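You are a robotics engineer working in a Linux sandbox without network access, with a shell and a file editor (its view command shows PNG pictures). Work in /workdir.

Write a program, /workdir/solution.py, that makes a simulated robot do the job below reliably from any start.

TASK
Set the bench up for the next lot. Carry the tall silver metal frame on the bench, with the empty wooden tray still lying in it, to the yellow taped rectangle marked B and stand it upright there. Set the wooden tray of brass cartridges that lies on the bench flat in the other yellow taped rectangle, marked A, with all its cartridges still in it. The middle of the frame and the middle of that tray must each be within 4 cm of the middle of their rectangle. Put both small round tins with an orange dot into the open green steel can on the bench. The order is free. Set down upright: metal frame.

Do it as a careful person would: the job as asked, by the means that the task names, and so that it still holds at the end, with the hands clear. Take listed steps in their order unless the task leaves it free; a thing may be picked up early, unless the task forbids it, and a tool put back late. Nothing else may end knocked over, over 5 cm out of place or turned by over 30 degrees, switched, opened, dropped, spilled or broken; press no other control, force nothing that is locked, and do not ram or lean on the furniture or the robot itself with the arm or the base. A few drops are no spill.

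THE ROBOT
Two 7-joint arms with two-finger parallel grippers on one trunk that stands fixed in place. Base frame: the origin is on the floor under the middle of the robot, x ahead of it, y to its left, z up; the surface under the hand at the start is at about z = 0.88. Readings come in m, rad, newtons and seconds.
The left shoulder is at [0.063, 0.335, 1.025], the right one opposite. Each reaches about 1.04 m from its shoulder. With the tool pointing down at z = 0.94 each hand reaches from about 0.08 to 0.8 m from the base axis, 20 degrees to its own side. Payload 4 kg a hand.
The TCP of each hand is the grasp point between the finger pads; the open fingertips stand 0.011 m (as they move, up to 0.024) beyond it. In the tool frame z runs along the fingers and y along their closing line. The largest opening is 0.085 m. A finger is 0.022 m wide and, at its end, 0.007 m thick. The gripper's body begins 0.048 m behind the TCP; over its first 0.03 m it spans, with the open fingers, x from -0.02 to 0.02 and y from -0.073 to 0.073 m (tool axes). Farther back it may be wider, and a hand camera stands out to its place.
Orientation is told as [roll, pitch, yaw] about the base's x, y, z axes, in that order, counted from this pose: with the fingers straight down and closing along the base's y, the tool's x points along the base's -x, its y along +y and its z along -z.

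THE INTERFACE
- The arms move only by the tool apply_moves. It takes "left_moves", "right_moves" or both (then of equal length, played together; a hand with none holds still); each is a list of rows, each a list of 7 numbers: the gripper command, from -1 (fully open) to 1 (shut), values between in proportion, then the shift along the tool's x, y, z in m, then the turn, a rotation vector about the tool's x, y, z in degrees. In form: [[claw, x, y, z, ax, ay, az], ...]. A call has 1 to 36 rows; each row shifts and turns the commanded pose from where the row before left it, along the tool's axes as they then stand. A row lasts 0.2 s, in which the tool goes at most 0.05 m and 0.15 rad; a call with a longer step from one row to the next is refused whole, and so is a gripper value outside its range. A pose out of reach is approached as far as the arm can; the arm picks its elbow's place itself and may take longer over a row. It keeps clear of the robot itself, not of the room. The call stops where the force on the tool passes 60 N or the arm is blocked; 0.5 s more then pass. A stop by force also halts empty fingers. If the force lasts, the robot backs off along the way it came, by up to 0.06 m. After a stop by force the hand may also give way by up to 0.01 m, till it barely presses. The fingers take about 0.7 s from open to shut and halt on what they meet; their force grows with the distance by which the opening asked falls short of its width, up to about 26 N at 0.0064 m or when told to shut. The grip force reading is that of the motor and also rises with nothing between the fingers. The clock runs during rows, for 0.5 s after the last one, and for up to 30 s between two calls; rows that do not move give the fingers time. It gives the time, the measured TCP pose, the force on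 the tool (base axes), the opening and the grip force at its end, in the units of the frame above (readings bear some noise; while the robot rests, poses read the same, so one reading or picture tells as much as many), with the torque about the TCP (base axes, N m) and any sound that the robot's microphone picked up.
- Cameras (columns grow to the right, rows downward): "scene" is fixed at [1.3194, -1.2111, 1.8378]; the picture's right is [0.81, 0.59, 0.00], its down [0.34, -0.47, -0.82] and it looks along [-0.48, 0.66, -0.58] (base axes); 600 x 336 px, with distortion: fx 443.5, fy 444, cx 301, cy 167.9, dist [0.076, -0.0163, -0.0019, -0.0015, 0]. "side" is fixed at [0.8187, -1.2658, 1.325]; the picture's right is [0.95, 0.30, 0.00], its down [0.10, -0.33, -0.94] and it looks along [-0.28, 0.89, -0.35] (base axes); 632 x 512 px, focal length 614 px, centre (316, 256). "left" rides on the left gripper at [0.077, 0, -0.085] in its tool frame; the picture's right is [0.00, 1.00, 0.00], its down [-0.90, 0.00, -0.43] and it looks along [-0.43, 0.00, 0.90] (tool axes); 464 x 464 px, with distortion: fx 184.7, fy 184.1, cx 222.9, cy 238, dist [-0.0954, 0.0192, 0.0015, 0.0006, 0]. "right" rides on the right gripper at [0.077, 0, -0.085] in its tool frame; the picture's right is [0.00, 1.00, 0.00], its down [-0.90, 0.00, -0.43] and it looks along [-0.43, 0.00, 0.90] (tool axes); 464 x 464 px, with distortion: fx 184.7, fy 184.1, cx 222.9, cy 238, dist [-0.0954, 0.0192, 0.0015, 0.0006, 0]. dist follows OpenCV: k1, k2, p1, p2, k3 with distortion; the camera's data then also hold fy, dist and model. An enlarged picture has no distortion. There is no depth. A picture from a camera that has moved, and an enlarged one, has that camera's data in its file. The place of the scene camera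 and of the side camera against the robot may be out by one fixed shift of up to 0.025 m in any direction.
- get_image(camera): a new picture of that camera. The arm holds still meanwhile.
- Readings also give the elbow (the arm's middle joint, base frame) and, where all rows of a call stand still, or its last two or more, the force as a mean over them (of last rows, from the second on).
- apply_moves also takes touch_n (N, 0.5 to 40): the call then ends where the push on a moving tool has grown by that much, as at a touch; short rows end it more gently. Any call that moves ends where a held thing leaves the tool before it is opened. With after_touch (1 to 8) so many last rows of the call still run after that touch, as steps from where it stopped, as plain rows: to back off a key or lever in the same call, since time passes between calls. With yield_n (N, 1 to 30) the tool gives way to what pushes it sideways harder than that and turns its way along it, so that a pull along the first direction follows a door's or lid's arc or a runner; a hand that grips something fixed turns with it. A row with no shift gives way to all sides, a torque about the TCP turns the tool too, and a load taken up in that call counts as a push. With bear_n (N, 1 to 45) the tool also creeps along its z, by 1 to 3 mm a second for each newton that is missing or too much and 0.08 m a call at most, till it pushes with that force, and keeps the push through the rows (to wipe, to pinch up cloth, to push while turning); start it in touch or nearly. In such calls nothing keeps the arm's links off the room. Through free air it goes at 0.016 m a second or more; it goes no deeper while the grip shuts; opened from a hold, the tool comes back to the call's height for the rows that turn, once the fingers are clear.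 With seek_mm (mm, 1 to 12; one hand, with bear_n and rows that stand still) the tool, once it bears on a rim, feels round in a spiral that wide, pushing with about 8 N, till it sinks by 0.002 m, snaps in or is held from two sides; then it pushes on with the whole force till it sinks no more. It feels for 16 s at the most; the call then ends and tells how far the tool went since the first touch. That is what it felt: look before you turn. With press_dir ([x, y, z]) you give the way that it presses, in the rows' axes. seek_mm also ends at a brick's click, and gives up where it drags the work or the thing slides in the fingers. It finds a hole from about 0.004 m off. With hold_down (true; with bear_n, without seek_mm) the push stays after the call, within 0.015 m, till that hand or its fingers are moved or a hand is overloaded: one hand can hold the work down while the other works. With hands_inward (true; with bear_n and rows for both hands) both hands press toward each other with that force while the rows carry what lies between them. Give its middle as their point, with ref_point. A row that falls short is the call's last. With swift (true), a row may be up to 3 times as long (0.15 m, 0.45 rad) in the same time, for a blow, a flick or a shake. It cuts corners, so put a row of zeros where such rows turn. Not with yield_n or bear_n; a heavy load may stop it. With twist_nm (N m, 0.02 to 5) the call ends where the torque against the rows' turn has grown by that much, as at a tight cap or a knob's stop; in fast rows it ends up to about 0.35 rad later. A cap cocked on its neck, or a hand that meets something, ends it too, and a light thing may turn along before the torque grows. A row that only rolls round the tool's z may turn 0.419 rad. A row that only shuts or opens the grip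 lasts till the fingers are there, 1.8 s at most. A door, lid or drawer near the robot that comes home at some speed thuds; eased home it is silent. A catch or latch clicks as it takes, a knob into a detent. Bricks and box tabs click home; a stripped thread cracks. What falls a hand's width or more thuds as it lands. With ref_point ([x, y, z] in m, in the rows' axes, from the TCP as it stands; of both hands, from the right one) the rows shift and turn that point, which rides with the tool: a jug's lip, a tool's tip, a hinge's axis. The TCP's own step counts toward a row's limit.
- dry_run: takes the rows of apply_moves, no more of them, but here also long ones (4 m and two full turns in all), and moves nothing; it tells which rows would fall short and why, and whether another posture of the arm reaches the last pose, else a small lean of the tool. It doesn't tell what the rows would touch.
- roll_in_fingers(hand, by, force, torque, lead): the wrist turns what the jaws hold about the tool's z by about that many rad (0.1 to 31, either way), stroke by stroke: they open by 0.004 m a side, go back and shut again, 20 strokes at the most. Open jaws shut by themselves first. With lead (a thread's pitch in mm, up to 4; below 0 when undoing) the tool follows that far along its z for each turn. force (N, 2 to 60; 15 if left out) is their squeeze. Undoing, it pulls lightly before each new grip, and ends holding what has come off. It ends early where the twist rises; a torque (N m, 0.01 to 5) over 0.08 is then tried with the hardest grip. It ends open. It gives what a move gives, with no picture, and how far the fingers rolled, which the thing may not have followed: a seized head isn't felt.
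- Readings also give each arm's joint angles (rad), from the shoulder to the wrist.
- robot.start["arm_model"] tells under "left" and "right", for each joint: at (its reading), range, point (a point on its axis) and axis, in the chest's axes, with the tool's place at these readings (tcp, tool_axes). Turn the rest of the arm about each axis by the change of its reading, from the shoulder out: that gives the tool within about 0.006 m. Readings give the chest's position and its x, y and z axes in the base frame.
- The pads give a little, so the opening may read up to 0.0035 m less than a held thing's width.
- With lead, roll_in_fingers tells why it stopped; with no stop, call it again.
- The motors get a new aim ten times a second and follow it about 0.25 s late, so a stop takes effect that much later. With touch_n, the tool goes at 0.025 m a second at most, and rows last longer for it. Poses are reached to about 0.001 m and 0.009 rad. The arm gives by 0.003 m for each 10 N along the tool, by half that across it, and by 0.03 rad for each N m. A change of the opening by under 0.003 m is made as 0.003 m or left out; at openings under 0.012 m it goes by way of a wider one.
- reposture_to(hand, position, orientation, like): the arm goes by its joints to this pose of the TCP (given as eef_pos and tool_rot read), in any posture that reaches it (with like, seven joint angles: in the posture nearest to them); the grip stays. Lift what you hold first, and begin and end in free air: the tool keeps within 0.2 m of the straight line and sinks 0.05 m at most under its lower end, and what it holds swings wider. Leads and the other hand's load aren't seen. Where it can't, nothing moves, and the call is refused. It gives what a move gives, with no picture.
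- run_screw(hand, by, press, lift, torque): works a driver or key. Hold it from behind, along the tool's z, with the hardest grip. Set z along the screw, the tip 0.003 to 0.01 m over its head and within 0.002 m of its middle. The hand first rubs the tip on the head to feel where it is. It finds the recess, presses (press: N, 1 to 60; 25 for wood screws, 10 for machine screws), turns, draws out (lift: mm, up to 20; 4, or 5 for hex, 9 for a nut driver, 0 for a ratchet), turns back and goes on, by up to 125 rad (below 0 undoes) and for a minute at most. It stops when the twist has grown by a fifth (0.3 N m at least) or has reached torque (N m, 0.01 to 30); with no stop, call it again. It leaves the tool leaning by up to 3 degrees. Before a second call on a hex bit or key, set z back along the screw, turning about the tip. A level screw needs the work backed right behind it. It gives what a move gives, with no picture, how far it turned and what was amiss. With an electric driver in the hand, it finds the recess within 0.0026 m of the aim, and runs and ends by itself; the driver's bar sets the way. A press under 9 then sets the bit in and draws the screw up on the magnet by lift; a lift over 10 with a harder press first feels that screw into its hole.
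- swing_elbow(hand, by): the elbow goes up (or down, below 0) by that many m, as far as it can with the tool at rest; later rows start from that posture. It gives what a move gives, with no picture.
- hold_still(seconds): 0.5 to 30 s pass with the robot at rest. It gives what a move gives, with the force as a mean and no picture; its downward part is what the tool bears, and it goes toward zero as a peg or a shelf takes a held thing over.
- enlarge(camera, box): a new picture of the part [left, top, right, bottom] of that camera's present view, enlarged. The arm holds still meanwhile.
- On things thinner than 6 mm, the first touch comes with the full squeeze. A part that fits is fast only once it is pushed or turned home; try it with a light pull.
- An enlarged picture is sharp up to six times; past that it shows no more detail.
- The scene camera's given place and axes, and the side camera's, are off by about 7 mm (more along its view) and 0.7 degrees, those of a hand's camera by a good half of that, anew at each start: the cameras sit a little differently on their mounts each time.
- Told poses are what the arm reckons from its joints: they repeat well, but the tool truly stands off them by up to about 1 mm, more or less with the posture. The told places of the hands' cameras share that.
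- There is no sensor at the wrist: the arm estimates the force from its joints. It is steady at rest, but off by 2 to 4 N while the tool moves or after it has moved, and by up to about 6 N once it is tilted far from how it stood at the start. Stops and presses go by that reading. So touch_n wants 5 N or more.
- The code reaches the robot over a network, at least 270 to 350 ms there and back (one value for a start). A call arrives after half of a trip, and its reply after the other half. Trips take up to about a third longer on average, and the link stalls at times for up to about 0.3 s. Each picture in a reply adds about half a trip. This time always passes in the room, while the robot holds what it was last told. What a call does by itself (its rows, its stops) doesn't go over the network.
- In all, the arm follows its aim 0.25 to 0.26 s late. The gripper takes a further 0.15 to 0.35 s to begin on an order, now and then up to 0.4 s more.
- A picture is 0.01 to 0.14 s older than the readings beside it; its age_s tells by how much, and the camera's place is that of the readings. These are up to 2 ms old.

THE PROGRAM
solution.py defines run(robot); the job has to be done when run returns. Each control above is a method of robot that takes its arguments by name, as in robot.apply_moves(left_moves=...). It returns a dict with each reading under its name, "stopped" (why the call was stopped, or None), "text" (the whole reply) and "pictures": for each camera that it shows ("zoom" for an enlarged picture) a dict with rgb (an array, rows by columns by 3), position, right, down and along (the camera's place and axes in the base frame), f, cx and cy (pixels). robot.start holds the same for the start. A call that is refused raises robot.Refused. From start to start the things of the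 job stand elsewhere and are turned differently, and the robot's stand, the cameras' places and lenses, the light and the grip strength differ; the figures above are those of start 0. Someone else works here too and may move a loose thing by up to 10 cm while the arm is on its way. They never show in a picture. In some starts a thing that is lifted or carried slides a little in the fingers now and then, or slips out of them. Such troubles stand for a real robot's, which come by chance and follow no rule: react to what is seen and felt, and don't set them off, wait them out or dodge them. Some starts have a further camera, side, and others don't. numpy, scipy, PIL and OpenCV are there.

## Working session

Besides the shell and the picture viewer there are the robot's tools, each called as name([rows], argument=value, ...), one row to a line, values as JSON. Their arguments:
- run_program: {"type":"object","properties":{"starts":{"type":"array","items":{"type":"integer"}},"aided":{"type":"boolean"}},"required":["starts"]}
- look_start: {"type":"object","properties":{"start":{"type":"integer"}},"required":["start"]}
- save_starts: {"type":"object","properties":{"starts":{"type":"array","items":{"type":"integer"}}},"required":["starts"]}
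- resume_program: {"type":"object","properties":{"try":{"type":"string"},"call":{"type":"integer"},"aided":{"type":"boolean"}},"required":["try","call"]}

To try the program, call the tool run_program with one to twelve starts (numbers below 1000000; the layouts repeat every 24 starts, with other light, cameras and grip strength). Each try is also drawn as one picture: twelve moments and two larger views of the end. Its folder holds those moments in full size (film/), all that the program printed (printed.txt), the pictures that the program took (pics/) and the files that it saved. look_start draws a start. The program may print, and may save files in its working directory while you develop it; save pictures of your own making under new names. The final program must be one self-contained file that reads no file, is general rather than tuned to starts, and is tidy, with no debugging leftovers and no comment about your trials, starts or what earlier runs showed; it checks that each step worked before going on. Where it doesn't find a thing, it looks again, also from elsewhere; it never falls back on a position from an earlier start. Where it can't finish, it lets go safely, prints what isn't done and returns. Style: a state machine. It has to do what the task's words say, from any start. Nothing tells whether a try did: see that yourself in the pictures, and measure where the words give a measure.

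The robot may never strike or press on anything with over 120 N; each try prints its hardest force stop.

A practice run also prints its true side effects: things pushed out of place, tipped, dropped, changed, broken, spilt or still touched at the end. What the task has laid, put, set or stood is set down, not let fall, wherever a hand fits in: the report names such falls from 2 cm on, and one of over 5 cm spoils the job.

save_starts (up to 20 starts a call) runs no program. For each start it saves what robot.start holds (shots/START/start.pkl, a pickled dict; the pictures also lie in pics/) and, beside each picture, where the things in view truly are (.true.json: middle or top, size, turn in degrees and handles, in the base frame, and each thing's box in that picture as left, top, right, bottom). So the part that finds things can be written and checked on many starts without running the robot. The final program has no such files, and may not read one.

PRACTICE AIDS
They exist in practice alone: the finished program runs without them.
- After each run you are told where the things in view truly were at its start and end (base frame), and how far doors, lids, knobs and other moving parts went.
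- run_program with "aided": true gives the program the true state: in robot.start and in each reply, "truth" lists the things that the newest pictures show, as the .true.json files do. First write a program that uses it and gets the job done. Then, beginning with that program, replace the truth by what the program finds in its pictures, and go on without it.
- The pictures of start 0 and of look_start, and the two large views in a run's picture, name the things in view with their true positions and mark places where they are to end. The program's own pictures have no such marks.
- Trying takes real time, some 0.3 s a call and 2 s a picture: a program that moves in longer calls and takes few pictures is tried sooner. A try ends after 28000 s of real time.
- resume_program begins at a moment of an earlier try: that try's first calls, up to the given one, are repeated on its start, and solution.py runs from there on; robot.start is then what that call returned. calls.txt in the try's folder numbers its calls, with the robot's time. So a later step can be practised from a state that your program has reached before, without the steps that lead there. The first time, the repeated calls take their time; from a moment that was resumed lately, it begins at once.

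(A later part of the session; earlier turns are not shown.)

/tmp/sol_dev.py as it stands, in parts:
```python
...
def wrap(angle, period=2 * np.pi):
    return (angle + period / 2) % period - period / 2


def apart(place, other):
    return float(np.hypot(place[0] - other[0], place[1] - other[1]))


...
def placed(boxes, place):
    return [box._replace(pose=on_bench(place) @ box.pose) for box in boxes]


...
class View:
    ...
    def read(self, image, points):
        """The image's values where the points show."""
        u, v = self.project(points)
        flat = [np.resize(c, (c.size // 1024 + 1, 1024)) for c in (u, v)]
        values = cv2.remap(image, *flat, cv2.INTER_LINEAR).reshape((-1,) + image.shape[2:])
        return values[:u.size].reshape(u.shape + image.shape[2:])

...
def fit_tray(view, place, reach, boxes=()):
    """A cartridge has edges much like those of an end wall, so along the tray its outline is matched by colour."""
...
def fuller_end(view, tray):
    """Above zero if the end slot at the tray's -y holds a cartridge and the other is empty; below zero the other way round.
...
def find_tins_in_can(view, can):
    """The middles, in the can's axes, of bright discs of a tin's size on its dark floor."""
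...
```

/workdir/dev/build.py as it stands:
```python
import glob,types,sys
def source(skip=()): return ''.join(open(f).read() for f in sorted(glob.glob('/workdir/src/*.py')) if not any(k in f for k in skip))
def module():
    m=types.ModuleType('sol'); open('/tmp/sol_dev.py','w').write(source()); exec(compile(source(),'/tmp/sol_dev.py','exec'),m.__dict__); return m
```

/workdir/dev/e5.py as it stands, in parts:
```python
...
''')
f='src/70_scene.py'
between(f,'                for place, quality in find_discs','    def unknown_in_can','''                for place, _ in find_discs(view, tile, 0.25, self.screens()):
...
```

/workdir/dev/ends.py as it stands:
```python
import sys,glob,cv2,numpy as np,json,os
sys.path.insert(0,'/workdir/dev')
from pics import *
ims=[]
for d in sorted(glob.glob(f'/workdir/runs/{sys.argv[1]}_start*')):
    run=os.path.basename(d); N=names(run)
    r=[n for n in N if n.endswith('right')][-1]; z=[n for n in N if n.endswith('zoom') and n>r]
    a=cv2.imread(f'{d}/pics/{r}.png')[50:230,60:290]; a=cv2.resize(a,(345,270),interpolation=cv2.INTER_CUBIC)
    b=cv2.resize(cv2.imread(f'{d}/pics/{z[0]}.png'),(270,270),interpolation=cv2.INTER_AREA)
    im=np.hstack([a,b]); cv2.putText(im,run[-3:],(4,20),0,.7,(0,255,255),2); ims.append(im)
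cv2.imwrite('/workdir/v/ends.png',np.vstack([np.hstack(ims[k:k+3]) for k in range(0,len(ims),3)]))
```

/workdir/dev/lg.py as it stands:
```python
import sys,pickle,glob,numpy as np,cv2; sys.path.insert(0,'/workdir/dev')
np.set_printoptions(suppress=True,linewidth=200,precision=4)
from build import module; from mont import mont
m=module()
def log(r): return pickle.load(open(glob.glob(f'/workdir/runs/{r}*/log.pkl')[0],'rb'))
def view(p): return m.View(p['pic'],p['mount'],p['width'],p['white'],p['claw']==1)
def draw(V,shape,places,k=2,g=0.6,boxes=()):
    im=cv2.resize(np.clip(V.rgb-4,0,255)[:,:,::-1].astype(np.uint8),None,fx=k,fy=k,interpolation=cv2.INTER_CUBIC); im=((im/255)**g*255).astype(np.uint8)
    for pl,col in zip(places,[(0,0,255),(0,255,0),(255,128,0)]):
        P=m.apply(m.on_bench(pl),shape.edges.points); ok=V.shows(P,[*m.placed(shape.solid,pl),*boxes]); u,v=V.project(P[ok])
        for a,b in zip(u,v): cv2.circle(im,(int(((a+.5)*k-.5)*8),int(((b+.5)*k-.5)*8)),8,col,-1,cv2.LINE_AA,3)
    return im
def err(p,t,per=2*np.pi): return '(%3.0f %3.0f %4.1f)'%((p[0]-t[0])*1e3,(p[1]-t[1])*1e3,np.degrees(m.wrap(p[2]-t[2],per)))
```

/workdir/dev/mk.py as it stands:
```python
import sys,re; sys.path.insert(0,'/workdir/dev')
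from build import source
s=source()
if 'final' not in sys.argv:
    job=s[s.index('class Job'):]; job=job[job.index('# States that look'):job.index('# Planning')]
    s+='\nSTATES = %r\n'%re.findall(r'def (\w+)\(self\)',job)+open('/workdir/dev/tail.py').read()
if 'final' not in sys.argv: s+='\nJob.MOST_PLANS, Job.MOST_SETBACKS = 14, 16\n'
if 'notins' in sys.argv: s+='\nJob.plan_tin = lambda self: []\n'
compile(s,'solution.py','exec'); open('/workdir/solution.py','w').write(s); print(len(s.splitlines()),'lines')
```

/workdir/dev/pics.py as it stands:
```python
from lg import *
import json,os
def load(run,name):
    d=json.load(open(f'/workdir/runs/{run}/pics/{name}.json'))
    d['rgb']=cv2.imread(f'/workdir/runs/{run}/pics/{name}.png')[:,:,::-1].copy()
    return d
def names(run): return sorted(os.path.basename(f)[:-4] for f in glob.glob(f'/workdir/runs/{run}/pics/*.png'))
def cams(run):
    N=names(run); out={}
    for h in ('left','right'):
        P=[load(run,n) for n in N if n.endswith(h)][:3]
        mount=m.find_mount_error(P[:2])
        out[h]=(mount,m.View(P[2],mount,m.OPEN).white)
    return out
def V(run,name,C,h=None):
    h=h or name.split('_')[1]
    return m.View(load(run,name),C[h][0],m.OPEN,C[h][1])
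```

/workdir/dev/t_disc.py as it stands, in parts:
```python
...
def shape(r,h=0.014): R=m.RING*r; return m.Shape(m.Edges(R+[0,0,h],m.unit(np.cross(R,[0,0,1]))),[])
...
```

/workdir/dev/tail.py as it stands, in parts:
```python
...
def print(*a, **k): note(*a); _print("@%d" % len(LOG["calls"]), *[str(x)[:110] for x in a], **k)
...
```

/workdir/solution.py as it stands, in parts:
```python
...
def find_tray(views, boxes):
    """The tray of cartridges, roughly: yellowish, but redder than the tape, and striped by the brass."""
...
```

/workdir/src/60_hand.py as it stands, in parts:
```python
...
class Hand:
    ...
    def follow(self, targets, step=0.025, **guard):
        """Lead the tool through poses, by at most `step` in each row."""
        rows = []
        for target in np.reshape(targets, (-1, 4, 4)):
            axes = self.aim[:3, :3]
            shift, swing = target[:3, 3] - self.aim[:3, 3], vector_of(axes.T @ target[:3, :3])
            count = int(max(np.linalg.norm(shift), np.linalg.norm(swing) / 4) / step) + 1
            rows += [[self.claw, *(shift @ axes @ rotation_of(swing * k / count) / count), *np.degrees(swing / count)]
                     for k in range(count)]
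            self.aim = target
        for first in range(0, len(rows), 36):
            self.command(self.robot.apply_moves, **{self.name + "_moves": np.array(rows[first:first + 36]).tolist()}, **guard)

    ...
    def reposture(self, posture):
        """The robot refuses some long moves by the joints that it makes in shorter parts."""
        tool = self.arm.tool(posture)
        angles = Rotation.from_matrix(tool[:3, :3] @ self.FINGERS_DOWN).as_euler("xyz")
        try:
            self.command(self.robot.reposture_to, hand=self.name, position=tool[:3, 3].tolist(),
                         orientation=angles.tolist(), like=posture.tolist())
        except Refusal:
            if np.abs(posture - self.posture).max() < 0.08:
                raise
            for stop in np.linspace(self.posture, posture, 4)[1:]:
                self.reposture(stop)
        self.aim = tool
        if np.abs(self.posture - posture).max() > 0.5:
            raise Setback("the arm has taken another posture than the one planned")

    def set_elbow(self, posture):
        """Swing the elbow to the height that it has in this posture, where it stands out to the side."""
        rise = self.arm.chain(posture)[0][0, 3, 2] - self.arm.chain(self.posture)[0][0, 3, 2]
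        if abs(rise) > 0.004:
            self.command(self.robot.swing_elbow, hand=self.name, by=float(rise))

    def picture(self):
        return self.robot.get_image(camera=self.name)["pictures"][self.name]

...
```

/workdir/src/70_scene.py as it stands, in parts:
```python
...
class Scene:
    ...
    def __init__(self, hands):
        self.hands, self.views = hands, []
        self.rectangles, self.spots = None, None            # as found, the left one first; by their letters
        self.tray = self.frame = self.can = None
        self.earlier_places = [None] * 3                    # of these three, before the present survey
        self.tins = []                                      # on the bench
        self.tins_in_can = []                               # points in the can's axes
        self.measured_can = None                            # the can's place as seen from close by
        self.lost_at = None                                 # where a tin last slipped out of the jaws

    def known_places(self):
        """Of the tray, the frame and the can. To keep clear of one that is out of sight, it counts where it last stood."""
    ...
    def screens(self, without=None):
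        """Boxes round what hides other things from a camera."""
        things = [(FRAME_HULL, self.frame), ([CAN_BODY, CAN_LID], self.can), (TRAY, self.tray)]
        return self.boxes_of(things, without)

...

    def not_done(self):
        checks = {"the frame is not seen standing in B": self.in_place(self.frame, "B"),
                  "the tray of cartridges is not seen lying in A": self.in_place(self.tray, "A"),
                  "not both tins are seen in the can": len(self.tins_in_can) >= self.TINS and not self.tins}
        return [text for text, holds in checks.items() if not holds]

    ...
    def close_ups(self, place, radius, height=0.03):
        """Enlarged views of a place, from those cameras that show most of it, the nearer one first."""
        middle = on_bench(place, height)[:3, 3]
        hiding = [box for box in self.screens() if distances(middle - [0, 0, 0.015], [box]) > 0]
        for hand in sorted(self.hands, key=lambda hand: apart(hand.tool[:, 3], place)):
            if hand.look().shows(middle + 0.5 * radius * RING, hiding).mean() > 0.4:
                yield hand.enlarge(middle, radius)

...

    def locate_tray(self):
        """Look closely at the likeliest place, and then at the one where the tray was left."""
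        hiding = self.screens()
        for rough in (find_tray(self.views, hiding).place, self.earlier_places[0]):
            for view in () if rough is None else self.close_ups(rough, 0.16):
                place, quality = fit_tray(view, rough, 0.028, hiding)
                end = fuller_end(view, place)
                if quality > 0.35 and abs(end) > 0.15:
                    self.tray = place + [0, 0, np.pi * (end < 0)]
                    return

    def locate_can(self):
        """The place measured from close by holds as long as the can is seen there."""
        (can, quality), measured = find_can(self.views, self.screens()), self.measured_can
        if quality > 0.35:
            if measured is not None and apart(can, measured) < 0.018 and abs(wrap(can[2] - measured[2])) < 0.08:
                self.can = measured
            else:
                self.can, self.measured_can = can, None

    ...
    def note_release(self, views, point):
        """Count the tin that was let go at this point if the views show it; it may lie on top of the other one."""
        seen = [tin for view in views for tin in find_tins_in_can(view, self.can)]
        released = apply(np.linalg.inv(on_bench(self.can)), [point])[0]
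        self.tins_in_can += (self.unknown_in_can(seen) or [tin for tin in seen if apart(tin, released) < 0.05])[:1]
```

View /workdir/v/a174.png

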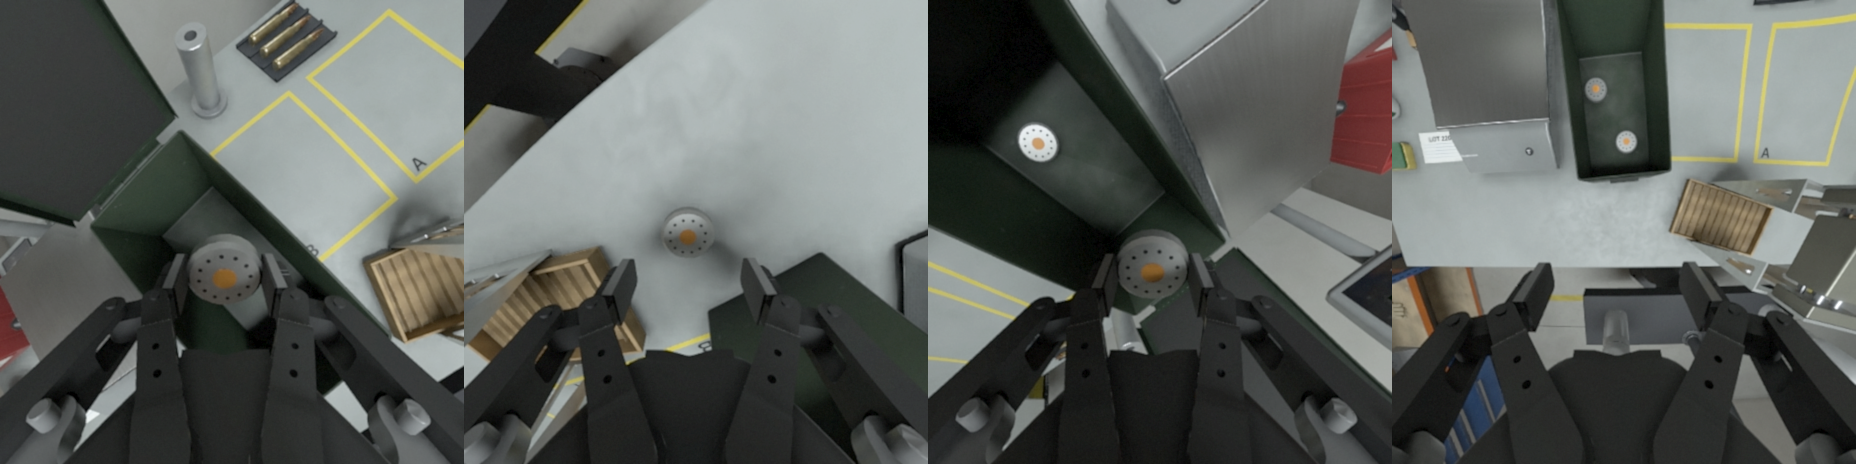

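```bash
cd /workdir/dev && python3 ends.py 038 && python3 - <<'E'
from pics import *
def im(r,f): return cv2.imread(f'/workdir/runs/{r}/pics/{f}.png')
g=lambda i:((i/255)**0.7*255).astype(np.uint8)
a=[im('038_start168',f) for f in ('098_left','100_left')]
e=cv2.imread('/workdir/v/ends.png'); e=cv2.resize(e,None,fx=.75,fy=.75,interpolation=cv2.INTER_AREA)
s=cv2.resize(g(np.vstack(a)),(e.shape[0]//2,e.shape[0]),interpolation=cv2.INTER_AREA)
cv2.imwrite('/workdir/v/e038.png',np.hstack([e,s]))
E
tail -8 ../v/fs2.txt; awk '{printf "%s", $4}' ../runs/038_start178/calls.txt | sed 's/reposture_to/R/g; s/apply_moves/M/g; s/get_image/I/g; s/enlarge/Z/g; s/swing_elbow/E/g'
```

```text
028_start33 13 (False, False) [0.004 0.003 0.39  0.066 1.553 0.003 0.026 0.595 0.005 1.046]
029_start103 142 (True, False) [0.    0.    0.478 0.011 0.035 0.082 2.519 0.155 0.    0.93 ]
029_start103 196 (True, False) [0.    0.003 0.391 0.011 0.035 0.036 2.225 0.154 0.    0.827]
029_start103 228 (True, True) [0.    0.002 0.394 0.007 0.009 0.084 2.546 0.148 0.    0.897]
029_start105 12 (False, False) [0.001 0.001 0.432 0.067 0.017 0.004 0.007 0.657 0.    0.963]
030_start112 239 (True, True) [0.    0.001 0.397 0.006 0.01  0.01  3.065 0.282 0.    1.069]
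035_start136 180 (True, False) [0.    0.    0.403 0.007 0.035 0.035 0.215 0.299 0.    0.992]
035_start136 211 (True, True) [0.    0.    0.404 0.003 0.015 0.034 0.221 0.296 0.    1.015]
RRRRIRRRRIRIIZZZZRRRRRIRRRIRMRRRIMIMMMMRRMRRIIZZZRRMRRIMIMMMRMRRMRRIIZZZZZZZZZRRRIRRRRRIRRRRRRRIRRIRRRRRRRRIIZZZZZZZZZZZRRMRRIMIMMMRRMRRRMRRIIZZZZZZZZZRRRIRRRRRIRRRRRRRIRRIRRRRRRRRIIZZZZZZZZZZZRRMRRIMIMMMRRRIMMMIMIRRRRMRRIIZZZZZZZZZRRRIRRIRRRRRRRIRIRRRRIIZZZZZZZZZZZZRRMRRRIMIMMMRMRRMRRIIZZZZZZZZZRRRIRRIRRRRRRRIRIRRRRIIZZZZZZZZZZZRRMRRRIMIMMMRRRRIMMMIMIRRRRMRRIIZZRRRRIMIMIMMMMMMMMMMMMMMMMMMMMMMMMMRRRRIIZZRRRRRIMIMIMMMMMMMMMMMMMMMMMMMMMMMMMRRRRRRIIZZRRMRRIMIMIMMMMMRRRRMIIZZ
```

View /workdir/v/e038.png

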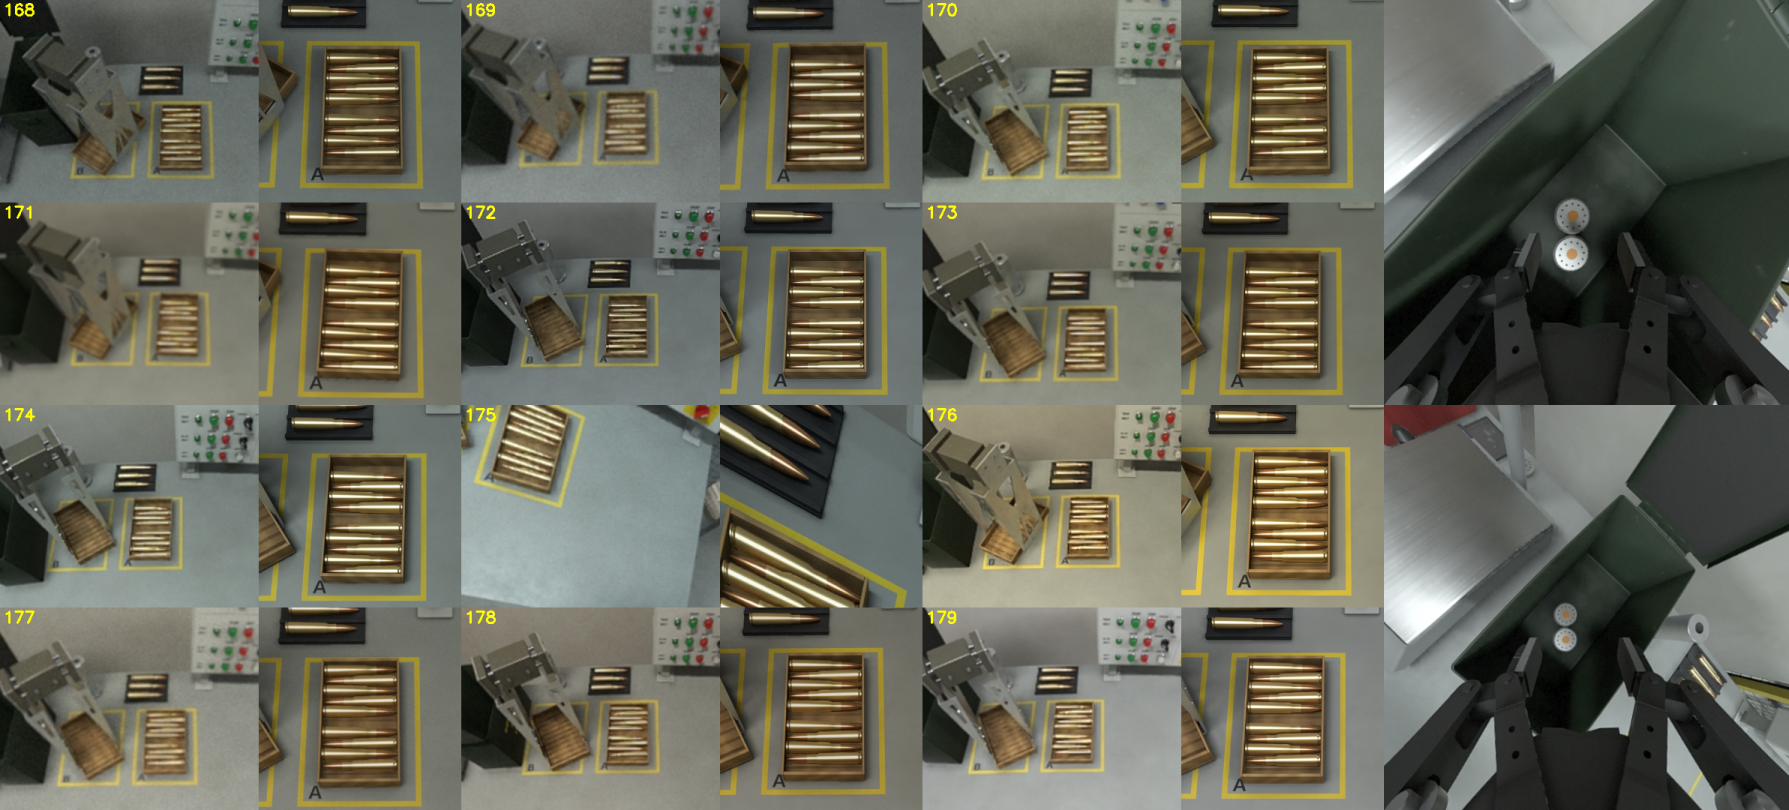

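```bash
cd /workdir && python3 - <<'E'
p='src/70_scene.py'; s=open(p).read()
s=s.replace('''        self.lost_at = None                                 # where a tin last slipped out of the jaws
''','''        self.lost_at = None                                 # where a tin last slipped out of the jaws
        self.tins_set_down = 0                              # in the can
''')
s=s.replace('''len(self.tins_in_can) >= self.TINS and not self.tins}
''','''len(self.tins_in_can) >= self.TINS and not self.tins,
                  "a tin fell into the can and was not set down": self.lost_at is None or len(self.tins_in_can) <= self.tins_set_down}
''')
s=s.replace('''        seen = [tin for view in views for tin in find_tins_in_can(view, self.can)]
''','''        self.tins_set_down += 1
        seen = [tin for view in views for tin in find_tins_in_can(view, self.can)]
''')
open(p,'w').write(s)
E
python3 dev/lint.py; grep -n "130\|len(l)" dev/lint.py; tail -7 v/fs2.txt; cd dev; cat > t_wrong.py <<'E'
from lg import *
cv2.setNumThreads(1)
rng=np.random.default_rng(0); res=[]
for d in sorted(glob.glob('/workdir/runs/035*')+glob.glob('/workdir/runs/029*')):
    L=pickle.load(open(d+'/log.pkl','rb')); P=L['pics']
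    for i,p in enumerate(P[:-1]):
        t=P[i+1]['scene']['tray']
        if p['zoom'] and p['state']=='survey' and p['scene']['tray'] is None and t is not None:
            V=view(p)
            for k in range(6):
                a=rng.uniform(0,2*np.pi); r=rng.uniform(0.045,0.08)
                rough=t+[r*np.cos(a),r*np.sin(a),(k%2)*np.pi/2]
                pl,q=m.fit_tray(V,rough,0.028); e=m.fuller_end(V,pl)
                res.append((k%2,q,abs(e),m.apart(pl,t),abs(m.wrap(pl[2]-t[2],np.pi))))
            break
res=np.array(res); bad=res[(res[:,3]>0.008)|(res[:,4]>0.05)]
print(len(res),len(bad)); print(np.percentile(bad[:,1],[50,90,100])); print(bad[(bad[:,1]>0.33)])
E
time python3 t_wrong.py
```

```text
methods never used as attribute {'__init__'}
long lines [(1270, 134)]
[]
27:print('long lines',[(i+1,len(l)) for i,l in enumerate(s.splitlines()) if len(l)>130])
035_start136 180 (True, False) [0.    0.    0.403 0.007 0.035 0.035 0.215 0.299 0.    0.992]
035_start136 211 (True, True) [0.    0.    0.404 0.003 0.015 0.034 0.221 0.296 0.    1.015]
[[0.     0.     0.345  0.001  0.     0.0003 0.     0.1482 0.     0.7759]
 [0.     0.     0.3799 0.001  0.     0.0009 0.0014 0.5125 0.     0.8794]
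 [0.0017 0.003  0.4406 0.0058 0.0175 0.0046 0.006  0.6426 0.     1.0612]
 [0.0054 0.016  0.4988 0.015  0.0676 0.0121 0.0569 0.7095 0.0071 6.4594]
 [0.011  0.0307 0.5387 0.0665 1.5533 0.0838 3.0653 0.7602 0.015  8.7536]]
144 107
[0.2707 0.492  0.6472]
[[0.     0.4899 0.0812 0.0439 0.0029]
 [0.     0.4374 0.9994 0.0119 0.0015]
 [1.     0.4225 0.     0.0487 1.554 ]
 [0.     0.6215 0.     0.0499 0.    ]
 [0.     0.5056 1.0624 0.0117 0.0004]
 [1.     0.351  0.66   0.0528 1.5668]
 [0.     0.5213 0.     0.0431 0.0011]
 [1.     0.4351 0.7436 0.0729 1.5661]
 [1.     0.4426 0.74   0.0728 1.5668]
 [0.     0.5234 0.6966 0.022  0.0022]
 [0.     0.5418 0.1756 0.0315 0.0015]
 [0.     0.4867 0.3313 0.0348 0.    ]
 [1.     0.4316 0.     0.0528 1.5562]
 [0.     0.3953 0.4989 0.0166 0.0011]
 [1.     0.3589 0.     0.0595 1.5653]
 [1.     0.6472 0.     0.0524 1.5683]
 [0.     0.4936 0.8191 0.0196 0.0029]
 [1.     0.437  0.7045 0.0645 1.558 ]
 [0.     0.49   0.8149 0.0199 0.0015]
 [0.     0.4534 0.5071 0.0294 0.004 ]
 [0.     0.5159 0.9002 0.012  0.0011]
 [0.     0.49   0.705  0.016  0.0029]
 [1.     0.3366 0.6548 0.0714 1.565 ]
 [0.     0.567  0.6836 0.0089 0.    ]
 [1.     0.4355 0.     0.0619 1.5664]
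 [0.     0.3961 0.     0.036  0.0015]
 [0.     0.4354 0.     0.064  0.0015]
 [0.     0.3426 0.1001 0.0215 0.0044]
 [0.     0.371  0.5859 0.028  0.0018]
 [0.     0.4377 0.9887 0.0185 0.    ]
 [0.     0.4908 0.5515 0.0266 0.0015]
 [0.     0.491  0.6364 0.0333 0.0044]
 [1.     0.3416 0.6665 0.0693 1.5683]
 [0.     0.4993 0.3229 0.0287 0.0004]
 [0.     0.5529 0.     0.0624 0.    ]]
real	0m15.560s
user	0m28.609s
sys	0m0.778s
```

```bash
cd /workdir/dev; cat > t_wrong.py <<'E'
from lg import *
cv2.setNumThreads(1)
rng=np.random.default_rng(0); res=[]; good=[]
for d in sorted(sum((glob.glob(f'/workdir/runs/{a}*') for a in ('026','027','028','029','030','032','033','034','035')),[])):
    if not glob.glob(d+'/log.pkl'): continue
    L=pickle.load(open(d+'/log.pkl','rb')); P=L['pics']; last=None
    for i,p in enumerate(P[:-1]):
        t=P[i+1]['scene']['tray']
        if p['zoom'] and p['state']=='survey' and p['scene']['tray'] is None and t is not None and (last is None or m.apart(last,t)>0.02):
            V=view(p); last=t; fr=P[i+1]['scene']['frame']; bx=m.placed(m.FRAME_HULL,fr) if fr is not None else []
            def two(r):
                for _ in range(2): r,q=m.fit_tray(V,r,0.028,bx)
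                return r,q
            pl,q=two(t+[0.01,-0.01,0.04]); good.append((q,abs(m.fuller_end(V,pl)),m.apart(pl,t)))
            if q<0.55 or good[-1][2]>0.004: print(d[-12:],p['n'],np.round(good[-1],3))
            for k in range(4):
                a=rng.uniform(0,2*np.pi); r=rng.uniform(0.045,0.08)
                pl,q=two(t+[r*np.cos(a),r*np.sin(a),(k%2)*np.pi/2]); e=m.fuller_end(V,pl)
                res.append((k%2,q,abs(e),m.apart(pl,t),abs(m.wrap(pl[2]-t[2],np.pi))))
res=np.array(res); bad=res[((res[:,3]>0.008)|(res[:,4]>0.05))&(res[:,2]>0.15)]
print(len(good),np.percentile(good,[0,2,10,50,100],axis=0)); print(len(res),len(bad)); print(np.percentile(bad[:,1],[50,90,100])); print(bad[(bad[:,1]>0.44)])
E
time python3 t_wrong.py
```

```text
/027_start24 15 [0.531 1.242 0.001]
/027_start31 14 [0.599 1.288 0.005]
/028_start24 14 [0.539 1.21  0.001]
032_start124 15 [0.519 1.138 0.   ]
033_start124 15 [0.513 1.042 0.004]
123 [[0.5128 0.3111 0.    ]
 [0.5346 0.3432 0.    ]
 [0.6029 0.6296 0.    ]
 [0.6681 1.2682 0.0002]
 [0.7407 1.8015 0.0045]]
492 156
[0.2592 0.3594 0.619 ]
[[1.     0.4418 0.7162 0.0653 1.5533]
 [1.     0.619  0.2129 0.0723 1.5577]]
real	2m20.693s
user	4m15.874s
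sys	0m6.473s
```

```bash
cd /workdir && python3 - <<'E'
p='src/70_scene.py'; s=open(p).read()
old=s[s.index('    def locate_tray(self):'):s.index('    def locate_can(self):')]
new='''    def locate_tray(self):
        """Look closely at the likeliest place, and then at the one where the tray was left."""
        hiding = self.screens()
        for rough in (find_tray(self.views, hiding).place, self.earlier_places[0]):
            for view in () if rough is None else self.close_ups(rough, 0.16):
                nearer, _ = fit_tray(view, rough, 0.028, hiding)
                place, quality = fit_tray(view, nearer, 0.028, hiding)
                end = fuller_end(view, place)
                if quality > 0.45 and abs(end) > 0.15:
                    self.tray = place + [0, 0, np.pi * (end < 0)]
                    return

'''
s=s.replace(old,new)
s=s.replace('''"a tin fell into the can and was not set down": self.lost_at is None or len(self.tins_in_can) <= self.tins_set_down}''',
'''"a tin fell into the can and was not set down": not one_fell_in}''')
s=s.replace('''    def not_done(self):
''','''    def not_done(self):
        one_fell_in = self.lost_at is not None and len(self.tins_in_can) > self.tins_set_down
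''')
open(p,'w').write(s)
E
python3 dev/lint.py; python3 dev/mk.py final; cp solution.py old/final_v4.py; diff old/final_v2.py solution.py; md5sum solution.py
```

```text
methods never used as attribute {'__init__'}
long lines []
[]
1747 lines
472c472
<         if name == "wood or brass":
---
>         if name == "yellowish":
697,698c697,701
<     """The tray of cartridges, roughly: wood and brass, and the brass makes it striped."""
<     wood = [cv2.morphologyEx(image, cv2.MORPH_CLOSE, np.ones((3, 3))) for image in bench_map(views, "wood or brass", 0.02, boxes)]
---
>     """The tray of cartridges, roughly: yellowish, but redder than the tape, and striped by the brass."""
> 
>     def without_gaps(name, gap):
>         return [cv2.morphologyEx(image, cv2.MORPH_CLOSE, np.ones((gap, gap))) for image in bench_map(views, name, 0.02, boxes)]
> 
700c703,704
<     return match_rectangle(np.multiply(wood, stripes).max(0), TRAY_HALF, np.radians(np.arange(0, 180, 6)))
---
>     field = np.prod([without_gaps("yellowish", 3), without_gaps("wood", 5), stripes], 0).max(0)
>     return match_rectangle(field, TRAY_HALF, np.radians(np.arange(0, 180, 6)))
767,769c771,776
<     yaws = [end + skew for end in (0, np.pi) for skew in np.radians(np.arange(-42, 43, 6))]
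<     rough, _ = best_of(darkness, np.array([(*middle, yaw) for middle in middles for yaw in yaws]))
<     return fit(CAN_SHAPE, views, rough, 0.036, 0.14, boxes)
---
>     def best_with_hinge_toward(azimuth):
>         yaws = azimuth + np.radians(np.arange(-42, 43, 6))
>         rough, _ = best_of(darkness, np.array([(*middle, yaw) for middle in middles for yaw in yaws]))
>         return fit(CAN_SHAPE, views, rough, 0.036, 0.14, boxes)
> 
>     return max(map(best_with_hinge_toward, (0, np.pi)), key=lambda found: found.quality)
1226a1234
>         self.tins_set_down = 0                              # in the can
1258a1267
>         one_fell_in = self.lost_at is not None and len(self.tins_in_can) > self.tins_set_down
1261c1270,1271
<                   "not both tins are seen in the can": len(self.tins_in_can) >= self.TINS and not self.tins}
---
>                   "not both tins are seen in the can": len(self.tins_in_can) >= self.TINS and not self.tins,
>                   "a tin fell into the can and was not set down": not one_fell_in}
1295a1306
>         """Look closely at the likeliest place, and then at the one where the tray was left."""
1297,1303c1308,1315
<         tray = find_tray(self.views, hiding)
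<         for view in self.close_ups(tray.place, 0.16):
<             place, quality = fit_tray(view, tray.place, 0.028, hiding)
<             end = fuller_end(view, place)
<             if quality > 0.35 and abs(end) > 0.15:
<                 self.tray = place + [0, 0, np.pi * (end < 0)]
<                 return
---
>         for rough in (find_tray(self.views, hiding).place, self.earlier_places[0]):
>             for view in () if rough is None else self.close_ups(rough, 0.16):
>                 nearer, _ = fit_tray(view, rough, 0.028, hiding)
>                 place, quality = fit_tray(view, nearer, 0.028, hiding)
>                 end = fuller_end(view, place)
>                 if quality > 0.45 and abs(end) > 0.15:
>                     self.tray = place + [0, 0, np.pi * (end < 0)]
>                     return
1330a1343,1348
>     def on_open_bench(self, place):
>         """Whether a place is on the bench and not in the can."""
>         point, can = on_bench(place, TIN_HEIGHT)[:3, 3], self.known_places()[2]
>         on_it = not self.rectangles or distances(point, placed([BENCH_AREA], self.rectangles[0] * [1, 1, 0])) < 0
>         return on_it and (can is None or distances(point, placed([CAN_BODY], can)) > 0)
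> 
1332,1334c1350
<         """Whether a place is on the bench and clear of the tins found so far."""
<         on_it = not self.rectangles or distances(on_bench(place)[:3, 3], placed([BENCH_AREA], self.rectangles[0] * [1, 1, 0])) < 0
<         return on_it and all(apart(place, tin) > 0.04 for tin in self.tins)
---
>         return self.on_open_bench(place) and all(apart(place, tin) > 0.04 for tin in self.tins)
1346a1363
>         self.tins = list(filter(self.on_open_bench, self.tins))
1370a1388
>         self.tins_set_down += 1
1fb0ac33a54d8fa3666a61e08b995f2d  solution.py
```

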